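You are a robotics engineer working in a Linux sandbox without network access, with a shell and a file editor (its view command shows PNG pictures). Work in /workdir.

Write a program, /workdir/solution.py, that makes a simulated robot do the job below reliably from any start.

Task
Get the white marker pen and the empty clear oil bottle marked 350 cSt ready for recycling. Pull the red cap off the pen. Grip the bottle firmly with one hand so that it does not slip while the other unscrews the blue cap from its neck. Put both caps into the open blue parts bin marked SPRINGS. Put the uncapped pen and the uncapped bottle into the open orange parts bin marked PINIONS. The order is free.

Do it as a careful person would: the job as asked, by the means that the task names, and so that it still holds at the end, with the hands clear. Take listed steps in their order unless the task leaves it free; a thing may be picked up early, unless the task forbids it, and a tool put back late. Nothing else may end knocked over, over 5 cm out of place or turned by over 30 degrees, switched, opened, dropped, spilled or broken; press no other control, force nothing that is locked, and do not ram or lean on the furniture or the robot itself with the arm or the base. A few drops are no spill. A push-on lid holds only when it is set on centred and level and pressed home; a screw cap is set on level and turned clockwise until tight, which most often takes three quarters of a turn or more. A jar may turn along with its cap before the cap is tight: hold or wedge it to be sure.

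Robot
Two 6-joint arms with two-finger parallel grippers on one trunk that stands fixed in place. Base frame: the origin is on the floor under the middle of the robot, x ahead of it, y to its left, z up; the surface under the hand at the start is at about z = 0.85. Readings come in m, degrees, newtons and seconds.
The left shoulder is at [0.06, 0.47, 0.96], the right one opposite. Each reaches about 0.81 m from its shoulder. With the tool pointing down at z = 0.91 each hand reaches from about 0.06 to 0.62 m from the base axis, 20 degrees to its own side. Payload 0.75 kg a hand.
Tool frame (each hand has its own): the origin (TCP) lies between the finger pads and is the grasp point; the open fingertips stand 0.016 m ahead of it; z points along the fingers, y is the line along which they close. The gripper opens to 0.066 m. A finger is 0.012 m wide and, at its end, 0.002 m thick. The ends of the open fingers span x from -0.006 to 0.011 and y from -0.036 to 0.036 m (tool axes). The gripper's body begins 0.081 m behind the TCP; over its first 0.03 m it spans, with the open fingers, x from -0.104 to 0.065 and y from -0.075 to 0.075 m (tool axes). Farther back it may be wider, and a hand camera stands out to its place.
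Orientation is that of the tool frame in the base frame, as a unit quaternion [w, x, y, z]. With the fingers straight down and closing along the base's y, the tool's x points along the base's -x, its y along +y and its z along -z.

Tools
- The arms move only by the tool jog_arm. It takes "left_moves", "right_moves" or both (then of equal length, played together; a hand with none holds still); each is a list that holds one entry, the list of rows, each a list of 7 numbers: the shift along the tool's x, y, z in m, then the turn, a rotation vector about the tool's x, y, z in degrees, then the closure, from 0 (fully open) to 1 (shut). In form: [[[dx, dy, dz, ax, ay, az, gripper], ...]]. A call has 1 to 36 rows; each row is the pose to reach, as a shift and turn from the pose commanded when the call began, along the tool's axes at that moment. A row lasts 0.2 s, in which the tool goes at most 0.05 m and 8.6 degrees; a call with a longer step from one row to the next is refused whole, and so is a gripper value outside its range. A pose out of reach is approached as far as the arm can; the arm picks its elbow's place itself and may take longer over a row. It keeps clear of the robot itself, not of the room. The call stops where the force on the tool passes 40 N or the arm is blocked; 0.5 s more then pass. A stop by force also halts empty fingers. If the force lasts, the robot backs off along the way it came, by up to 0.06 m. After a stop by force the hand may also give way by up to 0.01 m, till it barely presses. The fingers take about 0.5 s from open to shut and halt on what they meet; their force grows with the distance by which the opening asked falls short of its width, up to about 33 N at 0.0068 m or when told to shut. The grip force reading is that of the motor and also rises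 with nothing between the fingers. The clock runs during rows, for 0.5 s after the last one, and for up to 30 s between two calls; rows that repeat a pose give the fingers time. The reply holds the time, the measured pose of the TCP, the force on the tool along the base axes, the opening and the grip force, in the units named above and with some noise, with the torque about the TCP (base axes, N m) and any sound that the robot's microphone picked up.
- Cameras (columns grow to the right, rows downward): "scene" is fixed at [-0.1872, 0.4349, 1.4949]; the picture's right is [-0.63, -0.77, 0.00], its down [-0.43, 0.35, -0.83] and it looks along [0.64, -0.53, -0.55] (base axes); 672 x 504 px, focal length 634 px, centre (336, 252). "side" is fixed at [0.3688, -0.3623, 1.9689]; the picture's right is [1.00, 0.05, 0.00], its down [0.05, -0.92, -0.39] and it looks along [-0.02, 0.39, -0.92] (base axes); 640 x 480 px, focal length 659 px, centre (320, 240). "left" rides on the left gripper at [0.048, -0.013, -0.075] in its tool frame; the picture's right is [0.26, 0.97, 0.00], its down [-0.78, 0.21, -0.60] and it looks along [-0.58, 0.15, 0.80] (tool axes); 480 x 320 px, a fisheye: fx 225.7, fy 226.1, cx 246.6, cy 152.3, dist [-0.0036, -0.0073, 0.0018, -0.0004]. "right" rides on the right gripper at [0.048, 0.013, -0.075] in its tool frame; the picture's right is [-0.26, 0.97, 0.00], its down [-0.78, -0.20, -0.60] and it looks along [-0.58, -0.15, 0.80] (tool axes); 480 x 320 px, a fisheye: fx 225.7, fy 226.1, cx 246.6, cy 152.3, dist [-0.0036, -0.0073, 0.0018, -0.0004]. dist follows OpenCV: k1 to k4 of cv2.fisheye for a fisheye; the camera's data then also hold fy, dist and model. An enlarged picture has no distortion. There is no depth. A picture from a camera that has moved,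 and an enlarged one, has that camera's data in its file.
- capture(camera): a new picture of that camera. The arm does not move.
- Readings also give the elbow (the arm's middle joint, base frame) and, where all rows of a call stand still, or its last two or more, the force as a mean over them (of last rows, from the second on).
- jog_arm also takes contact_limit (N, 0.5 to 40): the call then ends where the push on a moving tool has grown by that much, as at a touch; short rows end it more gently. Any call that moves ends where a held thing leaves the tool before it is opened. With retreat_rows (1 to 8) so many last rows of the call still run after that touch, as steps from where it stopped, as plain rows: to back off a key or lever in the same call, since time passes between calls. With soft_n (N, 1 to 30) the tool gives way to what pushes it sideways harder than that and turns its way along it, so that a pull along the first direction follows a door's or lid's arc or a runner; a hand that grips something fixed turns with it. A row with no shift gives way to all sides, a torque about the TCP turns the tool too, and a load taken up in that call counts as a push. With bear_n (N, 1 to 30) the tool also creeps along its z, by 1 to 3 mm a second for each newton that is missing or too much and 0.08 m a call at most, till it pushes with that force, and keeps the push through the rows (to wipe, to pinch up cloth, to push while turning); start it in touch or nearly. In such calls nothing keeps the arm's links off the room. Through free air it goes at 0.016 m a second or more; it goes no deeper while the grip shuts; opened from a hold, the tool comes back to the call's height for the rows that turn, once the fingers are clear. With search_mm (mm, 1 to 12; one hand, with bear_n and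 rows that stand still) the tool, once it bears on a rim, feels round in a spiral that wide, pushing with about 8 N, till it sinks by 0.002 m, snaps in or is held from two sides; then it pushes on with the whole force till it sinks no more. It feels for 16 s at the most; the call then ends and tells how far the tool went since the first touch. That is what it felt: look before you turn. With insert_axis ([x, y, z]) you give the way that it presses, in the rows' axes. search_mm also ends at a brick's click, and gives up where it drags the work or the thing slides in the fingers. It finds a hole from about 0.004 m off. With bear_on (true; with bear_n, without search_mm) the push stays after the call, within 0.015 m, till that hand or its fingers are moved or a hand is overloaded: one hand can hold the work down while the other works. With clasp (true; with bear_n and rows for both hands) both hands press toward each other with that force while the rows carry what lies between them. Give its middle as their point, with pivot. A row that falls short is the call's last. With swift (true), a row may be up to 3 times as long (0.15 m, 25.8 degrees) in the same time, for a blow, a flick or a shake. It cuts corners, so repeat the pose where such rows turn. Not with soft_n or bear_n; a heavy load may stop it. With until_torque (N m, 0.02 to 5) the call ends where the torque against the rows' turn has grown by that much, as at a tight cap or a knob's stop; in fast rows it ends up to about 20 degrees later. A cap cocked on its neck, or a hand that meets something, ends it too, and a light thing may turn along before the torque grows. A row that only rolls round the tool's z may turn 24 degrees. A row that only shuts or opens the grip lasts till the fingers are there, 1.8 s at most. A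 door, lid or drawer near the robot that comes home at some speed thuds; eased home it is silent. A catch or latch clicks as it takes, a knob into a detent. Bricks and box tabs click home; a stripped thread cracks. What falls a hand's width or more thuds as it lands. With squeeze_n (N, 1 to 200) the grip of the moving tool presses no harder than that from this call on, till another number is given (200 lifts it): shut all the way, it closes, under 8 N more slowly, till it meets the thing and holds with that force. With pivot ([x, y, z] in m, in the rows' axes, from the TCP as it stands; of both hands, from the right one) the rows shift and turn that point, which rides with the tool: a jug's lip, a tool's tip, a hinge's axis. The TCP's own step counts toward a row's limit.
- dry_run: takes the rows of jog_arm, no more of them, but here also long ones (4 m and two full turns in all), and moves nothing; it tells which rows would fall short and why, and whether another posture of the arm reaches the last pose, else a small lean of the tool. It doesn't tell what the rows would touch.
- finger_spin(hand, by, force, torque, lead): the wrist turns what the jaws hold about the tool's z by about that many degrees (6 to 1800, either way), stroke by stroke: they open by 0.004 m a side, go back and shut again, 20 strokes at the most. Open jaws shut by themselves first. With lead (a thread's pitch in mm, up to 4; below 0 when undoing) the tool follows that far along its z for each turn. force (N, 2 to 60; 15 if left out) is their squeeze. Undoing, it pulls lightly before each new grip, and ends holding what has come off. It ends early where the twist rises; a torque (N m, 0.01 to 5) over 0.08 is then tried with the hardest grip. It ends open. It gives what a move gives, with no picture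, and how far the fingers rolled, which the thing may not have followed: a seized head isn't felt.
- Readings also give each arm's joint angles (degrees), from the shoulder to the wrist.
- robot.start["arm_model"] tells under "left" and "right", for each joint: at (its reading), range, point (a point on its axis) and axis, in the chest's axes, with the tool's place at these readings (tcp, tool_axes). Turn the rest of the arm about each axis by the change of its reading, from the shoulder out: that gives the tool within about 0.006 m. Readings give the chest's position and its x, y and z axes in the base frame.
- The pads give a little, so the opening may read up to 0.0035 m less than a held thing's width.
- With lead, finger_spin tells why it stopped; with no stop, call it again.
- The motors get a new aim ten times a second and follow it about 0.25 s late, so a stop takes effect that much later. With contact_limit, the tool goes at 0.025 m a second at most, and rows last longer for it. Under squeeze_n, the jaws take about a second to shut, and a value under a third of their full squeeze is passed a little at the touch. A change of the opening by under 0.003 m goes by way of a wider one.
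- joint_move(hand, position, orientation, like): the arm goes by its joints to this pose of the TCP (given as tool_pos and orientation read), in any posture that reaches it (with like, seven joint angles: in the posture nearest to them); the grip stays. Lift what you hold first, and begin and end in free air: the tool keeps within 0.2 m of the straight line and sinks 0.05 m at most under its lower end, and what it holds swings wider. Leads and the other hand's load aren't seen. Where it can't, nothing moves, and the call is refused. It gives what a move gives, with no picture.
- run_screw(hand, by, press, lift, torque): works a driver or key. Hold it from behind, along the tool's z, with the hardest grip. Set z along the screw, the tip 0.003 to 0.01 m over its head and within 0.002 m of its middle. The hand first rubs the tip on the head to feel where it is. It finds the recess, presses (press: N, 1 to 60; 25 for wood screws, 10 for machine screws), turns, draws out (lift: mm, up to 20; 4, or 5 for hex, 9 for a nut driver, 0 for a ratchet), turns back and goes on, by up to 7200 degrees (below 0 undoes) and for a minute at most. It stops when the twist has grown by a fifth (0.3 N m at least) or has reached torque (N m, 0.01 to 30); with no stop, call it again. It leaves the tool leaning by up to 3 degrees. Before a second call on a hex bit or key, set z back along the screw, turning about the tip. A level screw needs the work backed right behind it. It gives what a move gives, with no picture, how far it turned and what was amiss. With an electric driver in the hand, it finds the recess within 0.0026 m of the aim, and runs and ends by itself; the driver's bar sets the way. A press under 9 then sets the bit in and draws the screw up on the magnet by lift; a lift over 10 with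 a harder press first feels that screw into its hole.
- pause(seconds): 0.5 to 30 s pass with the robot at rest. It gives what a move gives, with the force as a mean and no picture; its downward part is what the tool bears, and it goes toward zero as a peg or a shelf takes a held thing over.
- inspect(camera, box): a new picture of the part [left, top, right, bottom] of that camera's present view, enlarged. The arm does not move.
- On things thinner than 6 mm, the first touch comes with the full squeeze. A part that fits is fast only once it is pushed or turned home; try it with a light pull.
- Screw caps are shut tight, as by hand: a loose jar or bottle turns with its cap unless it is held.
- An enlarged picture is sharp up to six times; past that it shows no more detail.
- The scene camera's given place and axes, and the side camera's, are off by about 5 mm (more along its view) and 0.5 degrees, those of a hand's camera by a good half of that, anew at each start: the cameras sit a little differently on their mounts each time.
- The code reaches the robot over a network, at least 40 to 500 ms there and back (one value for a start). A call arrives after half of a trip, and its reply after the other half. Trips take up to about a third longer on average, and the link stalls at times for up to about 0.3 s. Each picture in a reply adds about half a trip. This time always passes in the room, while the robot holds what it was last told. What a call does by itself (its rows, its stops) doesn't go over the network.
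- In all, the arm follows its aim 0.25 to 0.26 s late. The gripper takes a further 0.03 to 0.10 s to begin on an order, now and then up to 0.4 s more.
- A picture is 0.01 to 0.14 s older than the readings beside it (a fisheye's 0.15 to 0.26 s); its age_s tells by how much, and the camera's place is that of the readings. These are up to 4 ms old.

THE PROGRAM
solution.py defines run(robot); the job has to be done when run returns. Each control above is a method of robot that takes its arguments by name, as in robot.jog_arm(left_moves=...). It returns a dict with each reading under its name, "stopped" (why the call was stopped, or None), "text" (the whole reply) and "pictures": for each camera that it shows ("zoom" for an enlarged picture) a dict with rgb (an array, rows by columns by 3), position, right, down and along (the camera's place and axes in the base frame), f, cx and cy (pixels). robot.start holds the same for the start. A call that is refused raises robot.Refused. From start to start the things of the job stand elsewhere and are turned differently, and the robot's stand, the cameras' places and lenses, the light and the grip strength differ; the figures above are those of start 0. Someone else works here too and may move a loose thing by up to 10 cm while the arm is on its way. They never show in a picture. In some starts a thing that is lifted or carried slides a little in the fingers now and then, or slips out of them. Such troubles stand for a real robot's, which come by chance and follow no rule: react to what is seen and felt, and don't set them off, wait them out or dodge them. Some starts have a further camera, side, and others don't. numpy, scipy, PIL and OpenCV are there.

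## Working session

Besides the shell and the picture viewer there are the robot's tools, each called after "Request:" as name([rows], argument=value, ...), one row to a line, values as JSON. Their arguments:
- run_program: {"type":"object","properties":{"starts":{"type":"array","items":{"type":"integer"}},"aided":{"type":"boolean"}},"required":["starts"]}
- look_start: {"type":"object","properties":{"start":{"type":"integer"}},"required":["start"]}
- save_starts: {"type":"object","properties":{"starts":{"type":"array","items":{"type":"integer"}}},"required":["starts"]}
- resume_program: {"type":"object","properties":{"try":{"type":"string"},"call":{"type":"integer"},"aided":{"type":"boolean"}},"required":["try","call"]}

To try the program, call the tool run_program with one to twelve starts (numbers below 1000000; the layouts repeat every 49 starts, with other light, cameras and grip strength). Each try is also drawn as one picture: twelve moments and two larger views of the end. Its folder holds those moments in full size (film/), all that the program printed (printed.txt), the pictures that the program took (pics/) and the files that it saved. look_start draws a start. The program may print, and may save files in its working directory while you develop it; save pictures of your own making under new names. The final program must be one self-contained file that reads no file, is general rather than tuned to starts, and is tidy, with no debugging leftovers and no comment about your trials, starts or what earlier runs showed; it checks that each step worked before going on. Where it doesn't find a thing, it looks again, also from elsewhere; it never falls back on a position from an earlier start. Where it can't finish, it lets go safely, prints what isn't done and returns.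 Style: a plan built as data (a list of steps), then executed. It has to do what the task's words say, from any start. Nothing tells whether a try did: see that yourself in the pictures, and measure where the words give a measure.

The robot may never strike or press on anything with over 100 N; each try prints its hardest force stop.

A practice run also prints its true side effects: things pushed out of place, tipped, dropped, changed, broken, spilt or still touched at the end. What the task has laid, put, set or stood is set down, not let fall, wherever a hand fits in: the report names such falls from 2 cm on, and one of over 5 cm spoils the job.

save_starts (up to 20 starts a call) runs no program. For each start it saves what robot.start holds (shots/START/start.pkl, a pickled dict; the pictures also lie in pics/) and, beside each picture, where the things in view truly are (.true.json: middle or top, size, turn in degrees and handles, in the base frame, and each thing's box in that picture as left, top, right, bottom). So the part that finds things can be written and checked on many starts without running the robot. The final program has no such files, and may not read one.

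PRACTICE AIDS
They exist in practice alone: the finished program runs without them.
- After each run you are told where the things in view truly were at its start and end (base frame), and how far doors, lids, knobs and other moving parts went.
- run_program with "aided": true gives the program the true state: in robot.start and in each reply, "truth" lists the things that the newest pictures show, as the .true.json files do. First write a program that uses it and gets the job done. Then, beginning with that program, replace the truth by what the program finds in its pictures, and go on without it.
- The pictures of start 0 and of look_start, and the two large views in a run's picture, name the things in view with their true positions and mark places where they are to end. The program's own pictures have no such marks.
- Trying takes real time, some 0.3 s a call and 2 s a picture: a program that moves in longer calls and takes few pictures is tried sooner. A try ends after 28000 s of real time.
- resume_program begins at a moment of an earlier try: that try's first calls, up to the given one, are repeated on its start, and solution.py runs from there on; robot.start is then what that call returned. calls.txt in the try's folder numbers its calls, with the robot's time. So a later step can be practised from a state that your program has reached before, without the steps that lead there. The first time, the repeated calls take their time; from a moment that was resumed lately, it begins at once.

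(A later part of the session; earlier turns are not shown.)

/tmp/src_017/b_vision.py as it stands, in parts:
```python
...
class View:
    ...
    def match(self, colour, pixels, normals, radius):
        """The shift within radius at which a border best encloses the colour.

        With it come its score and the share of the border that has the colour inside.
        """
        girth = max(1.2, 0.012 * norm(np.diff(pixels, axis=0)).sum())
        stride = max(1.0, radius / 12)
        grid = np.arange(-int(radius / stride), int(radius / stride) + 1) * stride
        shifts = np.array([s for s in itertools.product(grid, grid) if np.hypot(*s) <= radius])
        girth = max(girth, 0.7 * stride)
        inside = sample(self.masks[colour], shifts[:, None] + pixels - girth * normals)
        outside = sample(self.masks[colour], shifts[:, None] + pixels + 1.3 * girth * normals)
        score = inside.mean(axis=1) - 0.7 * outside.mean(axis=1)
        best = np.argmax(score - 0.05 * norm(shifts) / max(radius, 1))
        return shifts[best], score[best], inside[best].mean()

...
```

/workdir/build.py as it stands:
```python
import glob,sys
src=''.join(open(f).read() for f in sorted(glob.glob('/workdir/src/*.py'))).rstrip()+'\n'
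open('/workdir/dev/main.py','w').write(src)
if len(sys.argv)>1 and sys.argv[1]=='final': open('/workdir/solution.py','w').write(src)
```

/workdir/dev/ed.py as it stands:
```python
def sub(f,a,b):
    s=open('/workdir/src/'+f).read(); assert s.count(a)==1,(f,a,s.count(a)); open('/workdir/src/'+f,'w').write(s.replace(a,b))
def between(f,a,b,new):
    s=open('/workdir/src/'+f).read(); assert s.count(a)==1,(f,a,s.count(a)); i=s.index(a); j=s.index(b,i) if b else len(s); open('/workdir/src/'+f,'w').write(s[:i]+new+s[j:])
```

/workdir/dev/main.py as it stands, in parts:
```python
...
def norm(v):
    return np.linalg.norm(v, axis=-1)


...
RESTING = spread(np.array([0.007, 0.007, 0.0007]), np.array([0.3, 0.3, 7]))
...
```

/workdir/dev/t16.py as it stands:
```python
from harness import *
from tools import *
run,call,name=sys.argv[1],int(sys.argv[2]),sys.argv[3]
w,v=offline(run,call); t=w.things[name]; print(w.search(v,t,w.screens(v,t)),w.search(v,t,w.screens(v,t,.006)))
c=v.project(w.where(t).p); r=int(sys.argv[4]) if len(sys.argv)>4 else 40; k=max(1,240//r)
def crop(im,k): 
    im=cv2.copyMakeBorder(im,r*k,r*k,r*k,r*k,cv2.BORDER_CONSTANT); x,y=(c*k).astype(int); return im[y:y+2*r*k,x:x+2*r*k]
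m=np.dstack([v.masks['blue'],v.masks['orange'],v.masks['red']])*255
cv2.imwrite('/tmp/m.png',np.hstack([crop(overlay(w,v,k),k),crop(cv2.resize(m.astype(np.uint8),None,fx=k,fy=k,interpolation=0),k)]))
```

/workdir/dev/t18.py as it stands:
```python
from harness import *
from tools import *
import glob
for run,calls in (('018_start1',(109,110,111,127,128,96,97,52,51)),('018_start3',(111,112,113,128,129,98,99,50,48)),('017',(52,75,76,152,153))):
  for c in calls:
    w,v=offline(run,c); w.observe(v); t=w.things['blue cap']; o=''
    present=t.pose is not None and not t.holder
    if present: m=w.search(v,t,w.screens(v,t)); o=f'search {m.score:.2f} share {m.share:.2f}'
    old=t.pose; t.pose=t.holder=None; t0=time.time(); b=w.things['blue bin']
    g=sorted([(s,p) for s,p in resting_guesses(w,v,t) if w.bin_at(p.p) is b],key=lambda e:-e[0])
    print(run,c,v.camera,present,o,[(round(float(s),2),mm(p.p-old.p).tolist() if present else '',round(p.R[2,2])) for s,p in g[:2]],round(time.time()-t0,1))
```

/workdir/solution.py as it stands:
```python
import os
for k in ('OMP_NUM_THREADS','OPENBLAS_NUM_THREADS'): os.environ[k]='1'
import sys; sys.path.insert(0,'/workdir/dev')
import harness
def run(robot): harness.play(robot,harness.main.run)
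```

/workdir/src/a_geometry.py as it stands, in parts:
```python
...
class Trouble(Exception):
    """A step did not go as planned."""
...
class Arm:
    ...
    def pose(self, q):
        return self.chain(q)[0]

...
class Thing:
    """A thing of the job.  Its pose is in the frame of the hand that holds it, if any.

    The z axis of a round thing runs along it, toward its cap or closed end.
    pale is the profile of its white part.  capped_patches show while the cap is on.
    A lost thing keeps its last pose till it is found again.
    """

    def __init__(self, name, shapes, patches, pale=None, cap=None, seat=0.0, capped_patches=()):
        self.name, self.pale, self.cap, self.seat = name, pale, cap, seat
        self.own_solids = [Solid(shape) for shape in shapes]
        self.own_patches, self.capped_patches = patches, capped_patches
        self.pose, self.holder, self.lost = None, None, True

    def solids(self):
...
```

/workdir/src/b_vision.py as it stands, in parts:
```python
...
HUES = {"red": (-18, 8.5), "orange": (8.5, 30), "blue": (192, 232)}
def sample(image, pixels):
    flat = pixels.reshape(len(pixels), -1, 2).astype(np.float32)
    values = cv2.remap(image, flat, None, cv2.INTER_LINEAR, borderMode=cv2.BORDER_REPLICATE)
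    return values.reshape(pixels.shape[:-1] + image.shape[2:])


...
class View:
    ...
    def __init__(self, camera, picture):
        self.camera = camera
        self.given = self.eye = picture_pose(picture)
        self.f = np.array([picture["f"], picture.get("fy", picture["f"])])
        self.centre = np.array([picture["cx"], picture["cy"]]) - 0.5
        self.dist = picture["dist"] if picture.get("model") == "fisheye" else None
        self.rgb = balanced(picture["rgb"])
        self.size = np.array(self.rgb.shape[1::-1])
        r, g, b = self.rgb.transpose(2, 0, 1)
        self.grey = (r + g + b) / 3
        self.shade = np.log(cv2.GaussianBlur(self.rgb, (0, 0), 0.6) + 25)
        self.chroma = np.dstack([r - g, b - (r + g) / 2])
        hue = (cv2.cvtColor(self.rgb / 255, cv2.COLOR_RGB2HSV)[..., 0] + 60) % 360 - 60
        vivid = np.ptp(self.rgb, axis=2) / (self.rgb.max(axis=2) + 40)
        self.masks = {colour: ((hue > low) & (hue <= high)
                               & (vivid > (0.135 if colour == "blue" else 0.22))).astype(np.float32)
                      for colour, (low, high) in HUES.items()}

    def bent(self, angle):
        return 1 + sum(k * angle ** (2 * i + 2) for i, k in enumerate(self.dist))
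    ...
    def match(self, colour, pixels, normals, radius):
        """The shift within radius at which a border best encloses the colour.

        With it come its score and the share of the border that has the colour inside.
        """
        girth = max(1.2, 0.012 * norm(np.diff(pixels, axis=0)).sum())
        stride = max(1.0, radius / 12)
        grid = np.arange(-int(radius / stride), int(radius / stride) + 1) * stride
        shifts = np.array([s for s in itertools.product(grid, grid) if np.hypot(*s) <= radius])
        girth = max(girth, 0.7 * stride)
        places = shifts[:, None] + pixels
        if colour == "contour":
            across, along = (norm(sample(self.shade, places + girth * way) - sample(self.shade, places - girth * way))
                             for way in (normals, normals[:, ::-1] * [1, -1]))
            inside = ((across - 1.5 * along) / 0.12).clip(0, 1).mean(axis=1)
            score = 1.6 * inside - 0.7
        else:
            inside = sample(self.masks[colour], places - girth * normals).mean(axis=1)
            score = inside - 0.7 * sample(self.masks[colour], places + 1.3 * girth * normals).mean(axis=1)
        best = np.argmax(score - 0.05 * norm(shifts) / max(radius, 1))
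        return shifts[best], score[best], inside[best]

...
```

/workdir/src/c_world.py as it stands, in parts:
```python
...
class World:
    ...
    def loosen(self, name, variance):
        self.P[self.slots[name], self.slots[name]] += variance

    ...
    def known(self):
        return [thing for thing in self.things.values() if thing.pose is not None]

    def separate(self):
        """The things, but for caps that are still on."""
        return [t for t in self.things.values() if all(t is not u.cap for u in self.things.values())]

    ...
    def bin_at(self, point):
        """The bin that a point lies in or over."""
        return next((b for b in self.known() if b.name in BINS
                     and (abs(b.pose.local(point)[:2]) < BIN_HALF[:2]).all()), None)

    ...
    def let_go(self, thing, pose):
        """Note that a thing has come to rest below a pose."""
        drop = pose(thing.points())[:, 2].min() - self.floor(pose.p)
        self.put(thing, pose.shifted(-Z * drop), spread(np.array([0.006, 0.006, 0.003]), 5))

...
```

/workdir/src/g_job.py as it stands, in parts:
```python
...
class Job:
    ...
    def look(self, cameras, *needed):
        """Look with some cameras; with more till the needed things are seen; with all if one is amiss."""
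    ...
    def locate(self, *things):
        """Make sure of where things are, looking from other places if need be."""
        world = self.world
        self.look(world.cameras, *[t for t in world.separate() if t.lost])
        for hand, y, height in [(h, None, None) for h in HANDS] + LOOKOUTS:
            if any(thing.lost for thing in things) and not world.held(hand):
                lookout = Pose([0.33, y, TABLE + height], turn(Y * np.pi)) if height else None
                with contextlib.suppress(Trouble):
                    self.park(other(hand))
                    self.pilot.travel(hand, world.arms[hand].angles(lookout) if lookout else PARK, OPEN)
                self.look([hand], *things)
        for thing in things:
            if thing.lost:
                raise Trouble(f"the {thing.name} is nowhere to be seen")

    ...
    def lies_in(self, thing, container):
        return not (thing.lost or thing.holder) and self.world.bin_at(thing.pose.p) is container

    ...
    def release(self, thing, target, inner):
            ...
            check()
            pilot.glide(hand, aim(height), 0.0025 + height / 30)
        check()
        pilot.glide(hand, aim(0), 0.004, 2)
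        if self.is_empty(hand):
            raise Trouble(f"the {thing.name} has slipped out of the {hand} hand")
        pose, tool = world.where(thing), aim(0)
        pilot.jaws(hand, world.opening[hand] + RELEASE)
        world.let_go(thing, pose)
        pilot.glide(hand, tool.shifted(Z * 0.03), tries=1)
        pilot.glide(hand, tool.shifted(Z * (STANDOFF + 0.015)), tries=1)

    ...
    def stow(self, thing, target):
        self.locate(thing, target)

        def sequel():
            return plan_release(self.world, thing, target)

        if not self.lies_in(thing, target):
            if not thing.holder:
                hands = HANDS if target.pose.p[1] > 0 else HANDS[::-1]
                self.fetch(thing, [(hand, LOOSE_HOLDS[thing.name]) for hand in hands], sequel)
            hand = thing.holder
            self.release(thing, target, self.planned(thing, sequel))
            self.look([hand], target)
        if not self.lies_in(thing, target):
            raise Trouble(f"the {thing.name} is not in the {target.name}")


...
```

```bash
cd /workdir/dev && export OMP_NUM_THREADS=1 && python3 - <<'E'
from ed import *
between('b_vision.py','        places = shifts[:, None] + pixels','        best = np.argmax(score - 0.05','''        places = shifts[:, None] + pixels
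        inside = sample(self.masks[colour], places - girth * normals)
        outside = sample(self.masks[colour], places + 1.3 * girth * normals)
        score = inside.mean(axis=1) - 0.7 * outside.mean(axis=1)
        if colour == "contour":
            across, along = (norm(sample(self.shade, places + girth * way) - sample(self.shade, places - girth * way))
                             for way in (normals, normals[:, ::-1] * [1, -1]))
            inside *= outside * ((across - 1.5 * along) / 0.12).clip(0, 1)
            score = 1.8 * inside.mean(axis=1) - 0.9
''')
sub('b_vision.py','return shifts[best], score[best], inside[best]','return shifts[best], score[best], inside[best].mean()')
sub('b_vision.py','''                      for colour, (low, high) in HUES.items()}
''','''                      for colour, (low, high) in HUES.items()}
        self.masks["contour"] = cv2.erode(self.masks["blue"], np.ones((3, 3)))
''')
E
cd .. && python3 build.py && cd dev && python3 t18.py
```

```text
018_start1 109 right True search 0.83 share 1.00 [(0.93, [0, -1, 0], 1), (0.77, [-1, -2, 5], 0)] 2.0
018_start1 110 scene True search 0.57 share 0.92 [(0.83, [4, 0, 4], 0), (0.82, [0, 0, -1], 1)] 1.5
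018_start1 111 side True search 0.00 share 0.00 [] 1.4
018_start1 127 scene True search 0.52 share 0.96 [(0.79, [4, 0, 4], 0), (0.76, [-2, 1, -1], 1)] 1.1
018_start1 128 side True search 0.81 share 1.00 [(1.0, [-3, -3, -1], 1), (1.0, [-3, -2, -1], 1)] 1.5
018_start1 96 scene False  [] 1.7
018_start1 97 side False  [] 1.9
018_start1 52 left False  [] 0.6
018_start1 51 left False  [] 0.6
018_start3 111 right True search 0.80 share 1.00 [(1.03, [1, 0, 1], 1), (1.01, [0, -1, 1], 1)] 1.4
018_start3 112 scene True search 0.00 share 0.00 [] 0.8
018_start3 113 side True search 0.00 share 0.00 [(0.57, [10, 57, 2], 0)] 1.6
018_start3 128 scene True search 0.74 share 0.94 [(1.0, [2, 0, 3], 0), (0.97, [-3, -1, -2], 1)] 0.9
018_start3 129 side True search 0.82 share 1.00 [(1.03, [0, 1, -3], 1), (0.94, [1, -1, 2], 0)] 1.9
018_start3 98 scene False  [(0.53, '', 0), (0.52, '', 1)] 0.8
018_start3 99 side False  [(0.53, '', 0)] 1.4
018_start3 50 left False  [] 0.7
018_start3 48 side False  [] 1.9
017 52 right False  [] 1.8
017 75 scene False  [] 0.8
017 76 side False  [(0.63, '', 0)] 1.6
017 152 scene False  [] 1.2
017 153 side False  [(0.87, '', 0), (0.73, '', 0)] 1.5
```

```bash
cd /workdir/dev && export OMP_NUM_THREADS=1 && python3 - <<'E'
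from ed import *
sub('a_geometry.py','''    A lost thing keeps its last pose till it is found again.
''','''    A lost thing keeps its last pose till it is found again.  A stowed one has been seen in its bin.
''')
sub('a_geometry.py','self.pose, self.holder, self.lost = None, None, True','self.pose, self.holder, self.lost, self.stowed = None, None, True, False')
sub('g_job.py','return not (thing.lost or thing.holder) and self.world.bin_at(thing.pose.p) is container','''at_rest = not thing.holder and (thing.stowed or not thing.lost)
        return at_rest and self.world.bin_at(thing.pose.p) is container''')
sub('g_job.py','*[t for t in world.separate() if t.lost])','*[t for t in world.separate() if t.lost and not t.stowed])')
sub('g_job.py','''            self.look([hand], target)
        if not self.lies_in(thing, target):
            raise Trouble(f"the {thing.name} is not in the {target.name}")''','''            self.look([hand], target, thing)
        thing.stowed = self.lies_in(thing, target)
        if not thing.stowed:
            raise Trouble(f"the {thing.name} is not to be seen in the {target.name}")''')
E
cd .. && python3 build.py && cd dev && python3 t16.py 018_start3 129 "orange bin" 80
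```

```text
Match(shift=array([0., 1.]), score=np.float32(1.0), filled=np.float32(1.0), share=np.float64(0.9916666666666667)) Match(shift=array([0., 1.]), score=np.float32(1.0), filled=np.float32(1.0), share=np.float64(0.9666666666666667))
```

View /tmp/m.png

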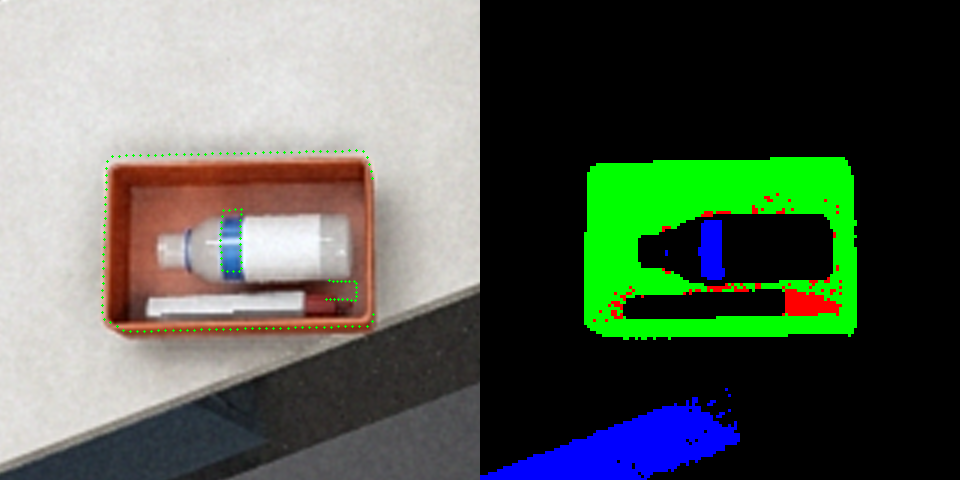

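```bash
cd /workdir/dev && python3 - <<'E'
from ed import *
sub('g_job.py','''        world.let_go(thing, pose)
        pilot.glide''','''        for nudged in [t for t in world.known() if t is target or target and self.lies_in(t, target)]:
            world.loosen(nudged.name, RESTING / 5)
        world.let_go(thing, pose)
        pilot.glide''')
E
cd .. && python3 build.py
```

```text
(no output)
```

Request:
run_program(starts=[4,5,6,8,10,11,12,16], aided=true)

```text
start 4: the program ran to its end; ended at 237 s after 133 calls; force stops 0; side effects: none; picture: runs/019_start4/film.png
truly, at the start (base frame, m): marker pen middle [0.46, -0.009, 0.858], turned 0.0 degrees; marker cap middle [0.46, -0.062, 0.859], turned 0.0 degrees; parts bin middle [0.342, -0.042, 0.875], turned -111.0 degrees; parts bin middle [0.297, 0.17, 0.875], turned 12.0 degrees; damper oil bottle middle [0.384, 0.312, 0.905], turned -33.0 degrees; oil bottle cap middle [0.384, 0.312, 0.955], turned -33.0 degrees; wheel hub middle [0.599, 0.054, 0.904], turned to 0.0 degrees (shut 0.0, open 360.0); rear axle middle [0.599, 0.092, 0.904], turned to 0.0 degrees (shut 0.0, open 360.0); pinion gear middle [0.621, 0.067, 0.907], turned to -0.0 degrees (shut 0.0, open 360.0); cleaning swab middle [0.665, 0.352, 0.855], turned -22.0 degrees; battery pack middle [0.6, 0.52, 0.862], turned -83.0 degrees; battery pack middle [0.668, 0.475, 0.862], turned -86.0 degrees; plus battery lead middle [0.703, 0.128, 0.914]; minus battery lead middle [0.701, 0.119, 0.903]; spur gear middle [0.61, -0.204, 0.859], turned -90.0 degrees; model car chassis middle [0.723, 0.1, 0.918], turned -90.0 degrees
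truly, at the end (base frame, m): marker pen middle [0.266, 0.161, 0.863], turned -171.0 degrees; marker cap middle [0.385, -0.045, 0.863], turned -55.0 degrees; parts bin middle [0.342, -0.042, 0.875], turned -111.0 degrees; parts bin middle [0.298, 0.169, 0.875], turned 10.0 degrees; damper oil bottle middle [0.296, 0.176, 0.873], turned 10.0 degrees; oil bottle cap middle [0.335, -0.052, 0.862], turned 173.0 degrees; battery pack middle [0.6, 0.52, 0.862], turned -83.0 degrees; pocket lap timer middle [0.62, 0.69, 0.859], turned -90.0 degrees; microfibre cloth middle [0.623, -0.687, 0.853], its own corners [[0.513, -0.594, 0.853], [0.528, -0.791, 0.853], [0.726, -0.776, 0.856], [0.711, -0.58, 0.853]], 100% lying open; dusting brush middle [0.588, -0.394, 0.858], turned -20.0 degrees; battery pack middle [0.668, 0.475, 0.862], turned -86.0 degrees; transmitter steering wheel middle [0.768, 0.63, 1.005], turned to 0.0 degrees (shut 0.0, open 35.0); sponge middle [0.7, -0.5, 0.869]; battery pack middle [0.735, 0.47, 0.862], turned -93.0 degrees
truly, parts that move: wheel hub turns from 0 (shut) to 360 (open) degrees: 0 at the start, 0 to 0 on the way, 0 at the end; rear axle turns from 0 (shut) to 360 (open) degrees: 0 at the start, 0 to 0 on the way, 0 at the end; pinion gear turns from 0 (shut) to 360 (open) degrees: -0 at the start, -0 to -0 on the way, -0 at the end; transmitter power switch slides from 0 (shut) to 10 (open) mm: 0 at the start, 0 to 0 on the way, 0 at the end; transmitter steering wheel turns from 0 (shut) to 35 (open) degrees: 0 at the start, 0 to 0 on the way, 0 at the end
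Done: both caps are in the blue bin, the pen and the bottle in the orange bin.

start 5: the program ran to its end; ended at 211 s after 130 calls; force stops 0; side effects: none; picture: runs/019_start5/film.png
truly, at the start (base frame, m): marker pen middle [0.51, -0.059, 0.858], turned 0.0 degrees; marker cap middle [0.51, -0.112, 0.859], turned 0.0 degrees; parts bin middle [0.349, -0.176, 0.875], turned -72.0 degrees; parts bin middle [0.399, 0.105, 0.875], turned -35.0 degrees; damper oil bottle middle [0.386, 0.246, 0.905], turned 147.0 degrees; oil bottle cap middle [0.386, 0.246, 0.955], turned 147.0 degrees; rear axle middle [0.649, 0.042, 0.904], turned to 0.0 degrees (shut 0.0, open 360.0); wheel hub middle [0.649, 0.004, 0.904], turned to 0.0 degrees (shut 0.0, open 360.0); pinion gear middle [0.671, 0.017, 0.907], turned to -0.0 degrees (shut 0.0, open 360.0); plus battery plug middle [0.722, 0.085, 0.913], turned -69.0 degrees; battery pack middle [0.65, 0.47, 0.862], turned -83.0 degrees; cleaning swab middle [0.715, 0.302, 0.855], turned -22.0 degrees
truly, at the end (base frame, m): marker pen middle [0.421, 0.091, 0.862], turned 143.0 degrees; marker cap middle [0.368, -0.173, 0.863], turned -143.0 degrees; parts bin middle [0.354, -0.175, 0.875], turned -72.0 degrees; parts bin middle [0.405, 0.101, 0.875], turned -35.0 degrees; damper oil bottle middle [0.398, 0.102, 0.872], turned -37.0 degrees; oil bottle cap middle [0.331, -0.182, 0.862], turned -167.0 degrees; battery pack middle [0.65, 0.47, 0.862], turned -83.0 degrees; pocket lap timer middle [0.67, 0.64, 0.859], turned -90.0 degrees; dusting brush middle [0.638, -0.444, 0.858], turned -20.0 degrees; microfibre cloth middle [0.673, -0.737, 0.853], its own corners [[0.563, -0.644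, 0.853], [0.578, -0.841, 0.853], [0.776, -0.827, 0.856], [0.761, -0.63, 0.853]], 100% lying open; battery pack middle [0.718, 0.425, 0.862], turned -86.0 degrees
truly, parts that move: rear axle turns from 0 (shut) to 360 (open) degrees: 0 at the start, 0 to 0 on the way, 0 at the end; wheel hub turns from 0 (shut) to 360 (open) degrees: 0 at the start, 0 to 0 on the way, 0 at the end; pinion gear turns from 0 (shut) to 360 (open) degrees: -0 at the start, -0 to -0 on the way, -0 at the end; transmitter steering wheel turns from 0 (shut) to 35 (open) degrees: 0 at the start, 0 to 0 on the way, 0 at the end
Done: both caps are in the blue bin, the pen and the bottle in the orange bin.

start 6: the program ran to its end; ended at 316 s after 211 calls; force stops 2, the hardest at 40 N; side effects: none; picture: runs/019_start6/film.png
truly, at the start (base frame, m): marker pen middle [0.51, -0.059, 0.858], turned 0.0 degrees; marker cap middle [0.51, -0.112, 0.859], turned 0.0 degrees; parts bin middle [0.397, -0.125, 0.875], turned -80.0 degrees; parts bin middle [0.389, 0.038, 0.875], turned 83.0 degrees; damper oil bottle middle [0.445, 0.246, 0.905], turned -77.0 degrees; oil bottle cap middle [0.445, 0.246, 0.955], turned -77.0 degrees; microfibre cloth middle [0.673, -0.737, 0.853], its own corners [[0.563, -0.644, 0.853], [0.578, -0.84, 0.853], [0.776, -0.826, 0.856], [0.761, -0.63, 0.853]], 100% lying open; rear axle middle [0.649, 0.042, 0.904], turned to 0.0 degrees (shut 0.0, open 360.0); dusting brush middle [0.638, -0.444, 0.858], turned -20.0 degrees; wheel hub middle [0.649, 0.004, 0.904], turned to 0.0 degrees (shut 0.0, open 360.0); pinion gear middle [0.671, 0.017, 0.907], turned to -0.0 degrees (shut 0.0, open 360.0)
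truly, at the end (base frame, m): marker pen middle [0.375, 0.01, 0.863], turned -105.0 degrees; marker cap middle [0.377, -0.121, 0.863], turned -161.0 degrees; parts bin middle [0.403, -0.119, 0.875], turned -81.0 degrees; parts bin middle [0.389, 0.034, 0.875], turned 84.0 degrees; damper oil bottle middle [0.385, 0.038, 0.872], turned -96.0 degrees; oil bottle cap middle [0.388, -0.1, 0.867], turned -72.0 degrees; lap timer reset key middle [0.658, 0.627, 0.866], slid to -0.0 (shut 0.0, open 0.001); lap timer start key middle [0.658, 0.653, 0.866], slid to -0.0 (shut 0.0, open 0.001); dusting brush middle [0.638, -0.444, 0.858], turned -20.0 degrees; battery pack middle [0.65, 0.47, 0.862], turned -83.0 degrees; pocket lap timer middle [0.67, 0.64, 0.859], turned -90.0 degrees; microfibre cloth middle [0.673, -0.737, 0.853], its own corners [[0.563, -0.644, 0.853], [0.578, -0.84, 0.853], [0.776, -0.826, 0.856], [0.761, -0.63, 0.853]], 100% lying open
truly, parts that move: rear axle turns from 0 (shut) to 360 (open) degrees: 0 at the start, 0 to 0.1 on the way, 0.1 at the end; wheel hub turns from 0 (shut) to 360 (open) degrees: 0 at the start, 0 to 0 on the way, 0 at the end; pinion gear turns from 0 (shut) to 360 (open) degrees: -0 at the start, -0.1 to -0 on the way, -0.1 at the end; lap timer reset key slides from 0 (shut) to 1 (open) mm: -0 at the start, -0 to -0 on the way, -0 at the end; lap timer start key slides from 0 (shut) to 1 (open) mm: -0 at the start, -0 to -0 on the way, -0 at the end; transmitter steering wheel turns from 0 (shut) to 35 (open) degrees: 0 at the start, 0 to 0 on the way, 0 at the end; tie rod turns from -15 (shut) to 15 (open) degrees: 0 at the start, 0 to 0 on the way, 0 at the end
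stow blue cap: the blue cap is not to be seen in the blue bin
stow blue cap: the left hand did not get the blue cap
stow blue cap: the left hand did not get the blue cap
stow blue cap: a move was stopped: stopped in row 1 (left hand): the force on the tool passed its limit at 40 N (the readings are from after the stop); the commanded pose is now the measured one
stow blue cap: a move was stopped: stopped in row 3 (left hand): the force on the tool passed its limit at 40 N (the readings are from after the stop); the commanded pose is now the measured one
stow blue cap: the left hand did not get the blue cap
Not done: stow blue cap in the blue bin

start 8: the program ran to its end; ended at 301 s after 215 calls; force stops 0; side effects: none; picture: runs/019_start8/film.png
truly, at the start (base frame, m): marker pen middle [0.46, -0.059, 0.858], turned 0.0 degrees; marker cap middle [0.46, -0.112, 0.859], turned 0.0 degrees; parts bin middle [0.345, -0.05, 0.875], turned -82.0 degrees; parts bin middle [0.304, 0.266, 0.875], turned -99.0 degrees; damper oil bottle middle [0.353, 0.142, 0.905], turned -170.0 degrees; oil bottle cap middle [0.353, 0.142, 0.955], turned -170.0 degrees; wheel hub middle [0.599, 0.004, 0.904], turned to 0.0 degrees (shut 0.0, open 360.0); rear axle middle [0.599, 0.042, 0.904], turned to 0.0 degrees (shut 0.0, open 360.0); pinion gear middle [0.621, 0.017, 0.907], turned to -0.0 degrees (shut 0.0, open 360.0); spur gear middle [0.61, -0.254, 0.859], turned -90.0 degrees
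truly, at the end (base frame, m): marker pen middle [0.304, 0.3, 0.863], turned 81.0 degrees; marker cap middle [0.406, -0.046, 0.863], turned 7.0 degrees; parts bin middle [0.345, -0.05, 0.875], turned -82.0 degrees; parts bin middle [0.304, 0.267, 0.875], turned -99.0 degrees; damper oil bottle middle [0.302, 0.27, 0.872], turned 83.0 degrees; oil bottle cap middle [0.338, -0.055, 0.862], turned -85.0 degrees; battery pack middle [0.6, 0.47, 0.862], turned -83.0 degrees; pocket lap timer middle [0.62, 0.64, 0.859], turned -90.0 degrees; dusting brush middle [0.588, -0.444, 0.858], turned -20.0 degrees; microfibre cloth middle [0.623, -0.737, 0.853], its own corners [[0.513, -0.644, 0.853], [0.528, -0.841, 0.853], [0.726, -0.826, 0.856], [0.711, -0.63, 0.853]], 100% lying open; transmitter steering wheel middle [0.767, 0.58, 1.005], turned to 0.0 degrees (shut 0.0, open 35.0); battery pack middle [0.668, 0.425, 0.862], turned -86.0 degrees; transmitter power switch middle [0.805, 0.538, 1.043], slid to 0.0 (shut 0.0, open 0.01); spur gear middle [0.61, -0.304, 0.859], turned -90.0 degrees
truly, parts that move: wheel hub turns from 0 (shut) to 360 (open) degrees: 0 at the start, 0 to 0 on the way, 0 at the end; rear axle turns from 0 (shut) to 360 (open) degrees: 0 at the start, 0 to 0 on the way, 0 at the end; pinion gear turns from 0 (shut) to 360 (open) degrees: -0 at the start, -0 to -0 on the way, -0 at the end; transmitter steering wheel turns from 0 (shut) to 35 (open) degrees: 0 at the start, 0 to 0 on the way, 0 at the end; transmitter power switch slides from 0 (shut) to 10 (open) mm: 0 at the start, 0 to 0 on the way, 0 at the end; lap timer reset key slides from 0 (shut) to 1 (open) mm: -0 at the start, -0 to -0 on the way, -0 at the end
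stow pen: the left hand did not get the pen
stow pen: the left hand did not get the pen
stow pen: the left hand did not get the pen
stow pen: the left hand did not get the pen
stow pen: the left hand did not get the pen
Not done: stow pen in the orange bin

start 10: the program ran to its end; ended at 355 s after 213 calls; force stops 1, the hardest at 40 N; side effects: none; picture: runs/019_start10/film.png
truly, at the start (base frame, m): marker pen middle [0.46, -0.059, 0.858], turned 0.0 degrees; marker cap middle [0.46, -0.112, 0.859], turned 0.0 degrees; parts bin middle [0.296, -0.173, 0.875], turned 87.0 degrees; parts bin middle [0.282, 0.171, 0.875], turned -175.0 degrees; damper oil bottle middle [0.42, 0.138, 0.905], turned 125.0 degrees; oil bottle cap middle [0.42, 0.138, 0.955], turned 125.0 degrees; wheel hub middle [0.599, 0.004, 0.904], turned to 0.0 degrees (shut 0.0, open 360.0); rear axle middle [0.599, 0.042, 0.904], turned to 0.0 degrees (shut 0.0, open 360.0); pinion gear middle [0.621, 0.017, 0.907], turned to -0.0 degrees (shut 0.0, open 360.0); spur gear middle [0.61, -0.254, 0.859], turned -90.0 degrees; parts tray middle [0.61, -0.28, 0.863], turned -90.0 degrees
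truly, at the end (base frame, m): marker pen middle [0.254, 0.167, 0.863], turned -168.0 degrees; marker cap middle [0.286, -0.176, 0.862], turned 178.0 degrees; parts bin middle [0.298, -0.173, 0.875], turned 87.0 degrees; parts bin middle [0.287, 0.173, 0.875], turned -168.0 degrees; damper oil bottle middle [0.29, 0.171, 0.873], turned 13.0 degrees; oil bottle cap middle [0.303, -0.173, 0.867], turned -92.0 degrees; lap timer reset key middle [0.608, 0.627, 0.866], slid to -0.0 (shut 0.0, open 0.001); lap timer start key middle [0.608, 0.653, 0.866], slid to -0.0 (shut 0.0, open 0.001); dusting brush middle [0.588, -0.444, 0.858], turned -20.0 degrees; pocket lap timer middle [0.62, 0.64, 0.859], turned -90.0 degrees; battery pack middle [0.6, 0.47, 0.862], turned -83.0 degrees; microfibre cloth middle [0.623, -0.737, 0.853], its own corners [[0.513, -0.644, 0.853], [0.528, -0.841, 0.853], [0.726, -0.826, 0.856], [0.711, -0.63, 0.853]], 100% lying open; sponge middle [0.7, -0.55, 0.869]; battery pack middle [0.668, 0.425, 0.862], turned -86.0 degrees; spur gear middle [0.61, -0.304, 0.859], turned -90.0 degrees; hex driver middle [0.765, -0.484, 0.938], turned -90.0 degrees
truly, parts that move: wheel hub turns from 0 (shut) to 360 (open) degrees: 0 at the start, 0 to 0 on the way, 0 at the end; rear axle turns from 0 (shut) to 360 (open) degrees: 0 at the start, 0 to 0 on the way, 0 at the end; pinion gear turns from 0 (shut) to 360 (open) degrees: -0 at the start, -0 to -0 on the way, -0 at the end; lap timer reset key slides from 0 (shut) to 1 (open) mm: -0 at the start, -0 to -0 on the way, -0 at the end; lap timer start key slides from 0 (shut) to 1 (open) mm: -0 at the start, -0 to -0 on the way, -0 at the end; tie rod turns from -15 (shut) to 15 (open) degrees: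 0 at the start, 0 to 0 on the way, 0 at the end; kitchen scale tare button slides from 0 (shut) to 2 (open) mm: -0 at the start, -0 to -0 on the way, -0 at the end; transmitter steering wheel turns from 0 (shut) to 35 (open) degrees: 0 at the start, 0 to 0 on the way, 0 at the end
stow blue cap: the blue cap is not to be seen in the blue bin
stow blue cap: the left hand did not get the blue cap
stow blue cap: the blue cap is not where it was
stow blue cap: the left hand did not get the blue cap
stow blue cap: the blue cap is not where it was
stow blue cap: the left hand did not get the blue cap
Not done: stow blue cap in the blue bin

start 11: the program ran to its end; ended at 218 s after 131 calls; force stops 0; side effects: none; picture: runs/019_start11/film.png
truly, at the start (base frame, m): marker pen middle [0.46, -0.059, 0.858], turned 0.0 degrees; marker cap middle [0.46, -0.112, 0.859], turned 0.0 degrees; parts bin middle [0.321, -0.097, 0.875], turned -22.0 degrees; parts bin middle [0.347, 0.135, 0.875], turned -99.0 degrees; damper oil bottle middle [0.468, 0.313, 0.905], turned 122.0 degrees; oil bottle cap middle [0.468, 0.313, 0.955], turned 122.0 degrees; wheel hub middle [0.599, 0.004, 0.904], turned to 0.0 degrees (shut 0.0, open 360.0); rear axle middle [0.599, 0.042, 0.904], turned to 0.0 degrees (shut 0.0, open 360.0); pinion gear middle [0.621, 0.017, 0.907], turned to -0.0 degrees (shut 0.0, open 360.0); cleaning swab middle [0.665, 0.302, 0.855], turned -22.0 degrees; battery pack middle [0.6, 0.47, 0.862], turned -83.0 degrees; plus battery lead middle [0.703, 0.078, 0.914]; minus battery lead middle [0.701, 0.069, 0.903]; battery pack middle [0.668, 0.425, 0.862], turned -86.0 degrees; model car chassis middle [0.723, 0.05, 0.918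], turned -90.0 degrees; car stand middle [0.69, 0.056, 0.877], turned -90.0 degrees
truly, at the end (base frame, m): marker pen middle [0.348, 0.175, 0.862], turned 78.0 degrees; marker cap middle [0.303, -0.158, 0.863], turned 68.0 degrees; parts bin middle [0.321, -0.097, 0.875], turned -22.0 degrees; parts bin middle [0.345, 0.141, 0.875], turned -105.0 degrees; damper oil bottle middle [0.341, 0.138, 0.873], turned -103.0 degrees; oil bottle cap middle [0.329, -0.087, 0.862], turned -80.0 degrees; lap timer reset key middle [0.608, 0.627, 0.866], slid to -0.0 (shut 0.0, open 0.001); lap timer start key middle [0.608, 0.653, 0.866], slid to -0.0 (shut 0.0, open 0.001); battery pack middle [0.6, 0.47, 0.862], turned -83.0 degrees; pocket lap timer middle [0.62, 0.64, 0.859], turned -90.0 degrees; dusting brush middle [0.588, -0.444, 0.858], turned -20.0 degrees; microfibre cloth middle [0.623, -0.737, 0.853], its own corners [[0.513, -0.644, 0.853], [0.528, -0.841, 0.853], [0.726, -0.826, 0.856], [0.711, -0.63, 0.853]], 100% lying open; battery pack middle [0.668, 0.425, 0.862], turned -86.0 degrees; kitchen scale tare button middle [0.654, 0.785, 0.869], slid to -0.0 (shut 0.0, open 0.002); spur gear middle [0.61, -0.304, 0.859], turned -90.0 degrees
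truly, parts that move: wheel hub turns from 0 (shut) to 360 (open) degrees: 0 at the start, 0 to 0 on the way, 0 at the end; rear axle turns from 0 (shut) to 360 (open) degrees: 0 at the start, 0 to 0 on the way, 0 at the end; pinion gear turns from 0 (shut) to 360 (open) degrees: -0 at the start, -0 to -0 on the way, -0 at the end; lap timer reset key slides from 0 (shut) to 1 (open) mm: -0 at the start, -0 to -0 on the way, -0 at the end; transmitter steering wheel turns from 0 (shut) to 35 (open) degrees: 0 at the start, 0 to 0 on the way, 0 at the end; kitchen scale tare button slides from 0 (shut) to 2 (open) mm: -0 at the start, -0 to -0 on the way, -0 at the end; transmitter power switch slides from 0 (shut) to 10 (open) mm: 0 at the start, 0 to 0 on the way, 0 at the end; lap timer start key slides from 0 (shut) to 1 (open) mm: -0 at the start, -0 to -0 on the way, -0 at the end
Done: both caps are in the blue bin, the pen and the bottle in the orange bin.

start 12: the program ran to its end; ended at 298 s after 137 calls; force stops 0; side effects: none; picture: runs/019_start12/film.png
truly, at the start (base frame, m): marker pen middle [0.46, -0.009, 0.858], turned 0.0 degrees; marker cap middle [0.46, -0.062, 0.859], turned 0.0 degrees; parts bin middle [0.358, -0.15, 0.875], turned 177.0 degrees; parts bin middle [0.288, 0.031, 0.875], turned 157.0 degrees; damper oil bottle middle [0.347, 0.347, 0.905], turned 172.0 degrees; oil bottle cap middle [0.347, 0.347, 0.955], turned 172.0 degrees; rear axle middle [0.599, 0.092, 0.904], turned to 0.0 degrees (shut 0.0, open 360.0); wheel hub middle [0.599, 0.054, 0.904], turned to 0.0 degrees (shut 0.0, open 360.0); dusting brush middle [0.588, -0.394, 0.858], turned -20.0 degrees; pinion gear middle [0.621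, 0.067, 0.907], turned to -0.0 degrees (shut 0.0, open 360.0)
truly, at the end (base frame, m): marker pen middle [0.263, 0.04, 0.862], turned -32.0 degrees; marker cap middle [0.368, -0.133, 0.863], turned -96.0 degrees; parts bin middle [0.359, -0.146, 0.875], turned 177.0 degrees; parts bin middle [0.285, 0.033, 0.875], turned 157.0 degrees; damper oil bottle middle [0.284, 0.023, 0.873], turned 156.0 degrees; oil bottle cap middle [0.347, -0.169, 0.862], turned 137.0 degrees; battery pack middle [0.6, 0.52, 0.862], turned -83.0 degrees; lap timer reset key middle [0.608, 0.677, 0.866], slid to -0.0 (shut 0.0, open 0.001); lap timer start key middle [0.608, 0.703, 0.866], slid to -0.0 (shut 0.0, open 0.001); pocket lap timer middle [0.62, 0.69, 0.859], turned -90.0 degrees; microfibre cloth middle [0.623, -0.687, 0.853], its own corners [[0.513, -0.594, 0.853], [0.528, -0.79, 0.853], [0.726, -0.776, 0.856], [0.711, -0.58, 0.853]], 100% lying open; dusting brush middle [0.588, -0.394, 0.858], turned -20.0 degrees; battery pack middle [0.668, 0.475, 0.862], turned -86.0 degrees; transmitter steering wheel middle [0.767, 0.63, 1.005], turned to 0.0 degrees (shut 0.0, open 35.0); sponge middle [0.7, -0.5, 0.869]; transmitter power switch middle [0.805, 0.588, 1.043], slid to 0.0 (shut 0.0, open 0.01)
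truly, parts that move: rear axle turns from 0 (shut) to 360 (open) degrees: 0 at the start, 0 to 0 on the way, 0 at the end; wheel hub turns from 0 (shut) to 360 (open) degrees: 0 at the start, 0 to 0 on the way, 0 at the end; pinion gear turns from 0 (shut) to 360 (open) degrees: -0 at the start, -0 to -0 on the way, -0 at the end; lap timer reset key slides from 0 (shut) to 1 (open) mm: -0 at the start, -0 to -0 on the way, -0 at the end; lap timer start key slides from 0 (shut) to 1 (open) mm: -0 at the start, -0 to -0 on the way, -0 at the end; transmitter steering wheel turns from 0 (shut) to 35 (open) degrees: 0 at the start, 0 to 0 on the way, 0 at the end; transmitter power switch slides from 0 (shut) to 10 (open) mm: 0 at the start, 0 to 0 on the way, 0 at the end
Done: both caps are in the blue bin, the pen and the bottle in the orange bin.

start 16: the program ran to its end; ended at 327 s after 185 calls; force stops 0; side effects: none; picture: runs/019_start16/film.png
truly, at the start (base frame, m): marker pen middle [0.46, -0.059, 0.858], turned 0.0 degrees; marker cap middle [0.46, -0.112, 0.859], turned 0.0 degrees; parts bin middle [0.358, -0.124, 0.875], turned -88.0 degrees; parts bin middle [0.36, 0.202, 0.875], turned -115.0 degrees; damper oil bottle middle [0.482, 0.102, 0.905], turned -93.0 degrees; oil bottle cap middle [0.481, 0.103, 0.956], turned -93.0 degrees; rear axle middle [0.599, 0.042, 0.904], turned to 0.0 degrees (shut 0.0, open 360.0); wheel hub middle [0.599, 0.004, 0.904], turned to 0.0 degrees (shut 0.0, open 360.0); pinion gear middle [0.621, 0.017, 0.907], turned to -0.0 degrees (shut 0.0, open 360.0); plus battery plug middle [0.672, 0.085, 0.913], turned -69.0 degrees; spur gear middle [0.61, -0.254, 0.859], turned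 -90.0 degrees; car stand middle [0.69, 0.056, 0.877], turned -90.0 degrees; model car chassis middle [0.723, 0.05, 0.918], turned -90.0 degrees; cleaning swab middle [0.665, 0.302, 0.855], turned -22.0 degrees
truly, at the end (base frame, m): marker pen middle [0.376, 0.226, 0.863], turned -117.0 degrees; marker cap middle [0.387, -0.123, 0.863], turned 162.0 degrees; parts bin middle [0.363, -0.124, 0.875], turned -88.0 degrees; parts bin middle [0.363, 0.208, 0.875], turned -115.0 degrees; damper oil bottle middle [0.366, 0.199, 0.873], turned -117.0 degrees; oil bottle cap middle [0.348, -0.135, 0.862], turned -4.0 degrees; pocket lap timer middle [0.62, 0.64, 0.859], turned -90.0 degrees; battery pack middle [0.6, 0.47, 0.862], turned -83.0 degrees; dusting brush middle [0.588, -0.444, 0.858], turned -20.0 degrees; microfibre cloth middle [0.623, -0.737, 0.853], its own corners [[0.513, -0.644, 0.853], [0.528, -0.84, 0.853], [0.726, -0.826, 0.856], [0.711, -0.63, 0.853]], 100% lying open; battery pack middle [0.668, 0.425, 0.862], turned -86.0 degrees; spur gear middle [0.61, -0.304, 0.859], turned -90.0 degrees
truly, parts that move: rear axle turns from 0 (shut) to 360 (open) degrees: 0 at the start, 0 to 0 on the way, 0 at the end; wheel hub turns from 0 (shut) to 360 (open) degrees: 0 at the start, 0 to 0 on the way, 0 at the end; pinion gear turns from 0 (shut) to 360 (open) degrees: -0 at the start, -0 to -0 on the way, -0 at the end; tie rod turns from -15 (shut) to 15 (open) degrees: 0 at the start, 0 to 0 on the way, 0 at the end; stub axle turns from 0 (shut) to 360 (open) degrees: -0 at the start, -0 to -0 on the way, -0 at the end; lap timer reset key slides from 0 (shut) to 1 (open) mm: -0 at the start, -0 to -0 on the way, -0 at the end; lap timer start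 key slides from 0 (shut) to 1 (open) mm: -0 at the start, -0 to -0 on the way, -0 at the end; transmitter steering wheel turns from 0 (shut) to 35 (open) degrees: 0 at the start, 0 to 0 on the way, 0 at the end
stow blue cap: the blue cap is not where it was
stow blue cap: neither hand can get at the blue cap
stow blue cap: the blue cap is not where it was
stow blue cap: the blue cap is not where it was
stow blue cap: the blue cap is not where it was
Not done: stow blue cap in the blue bin
```

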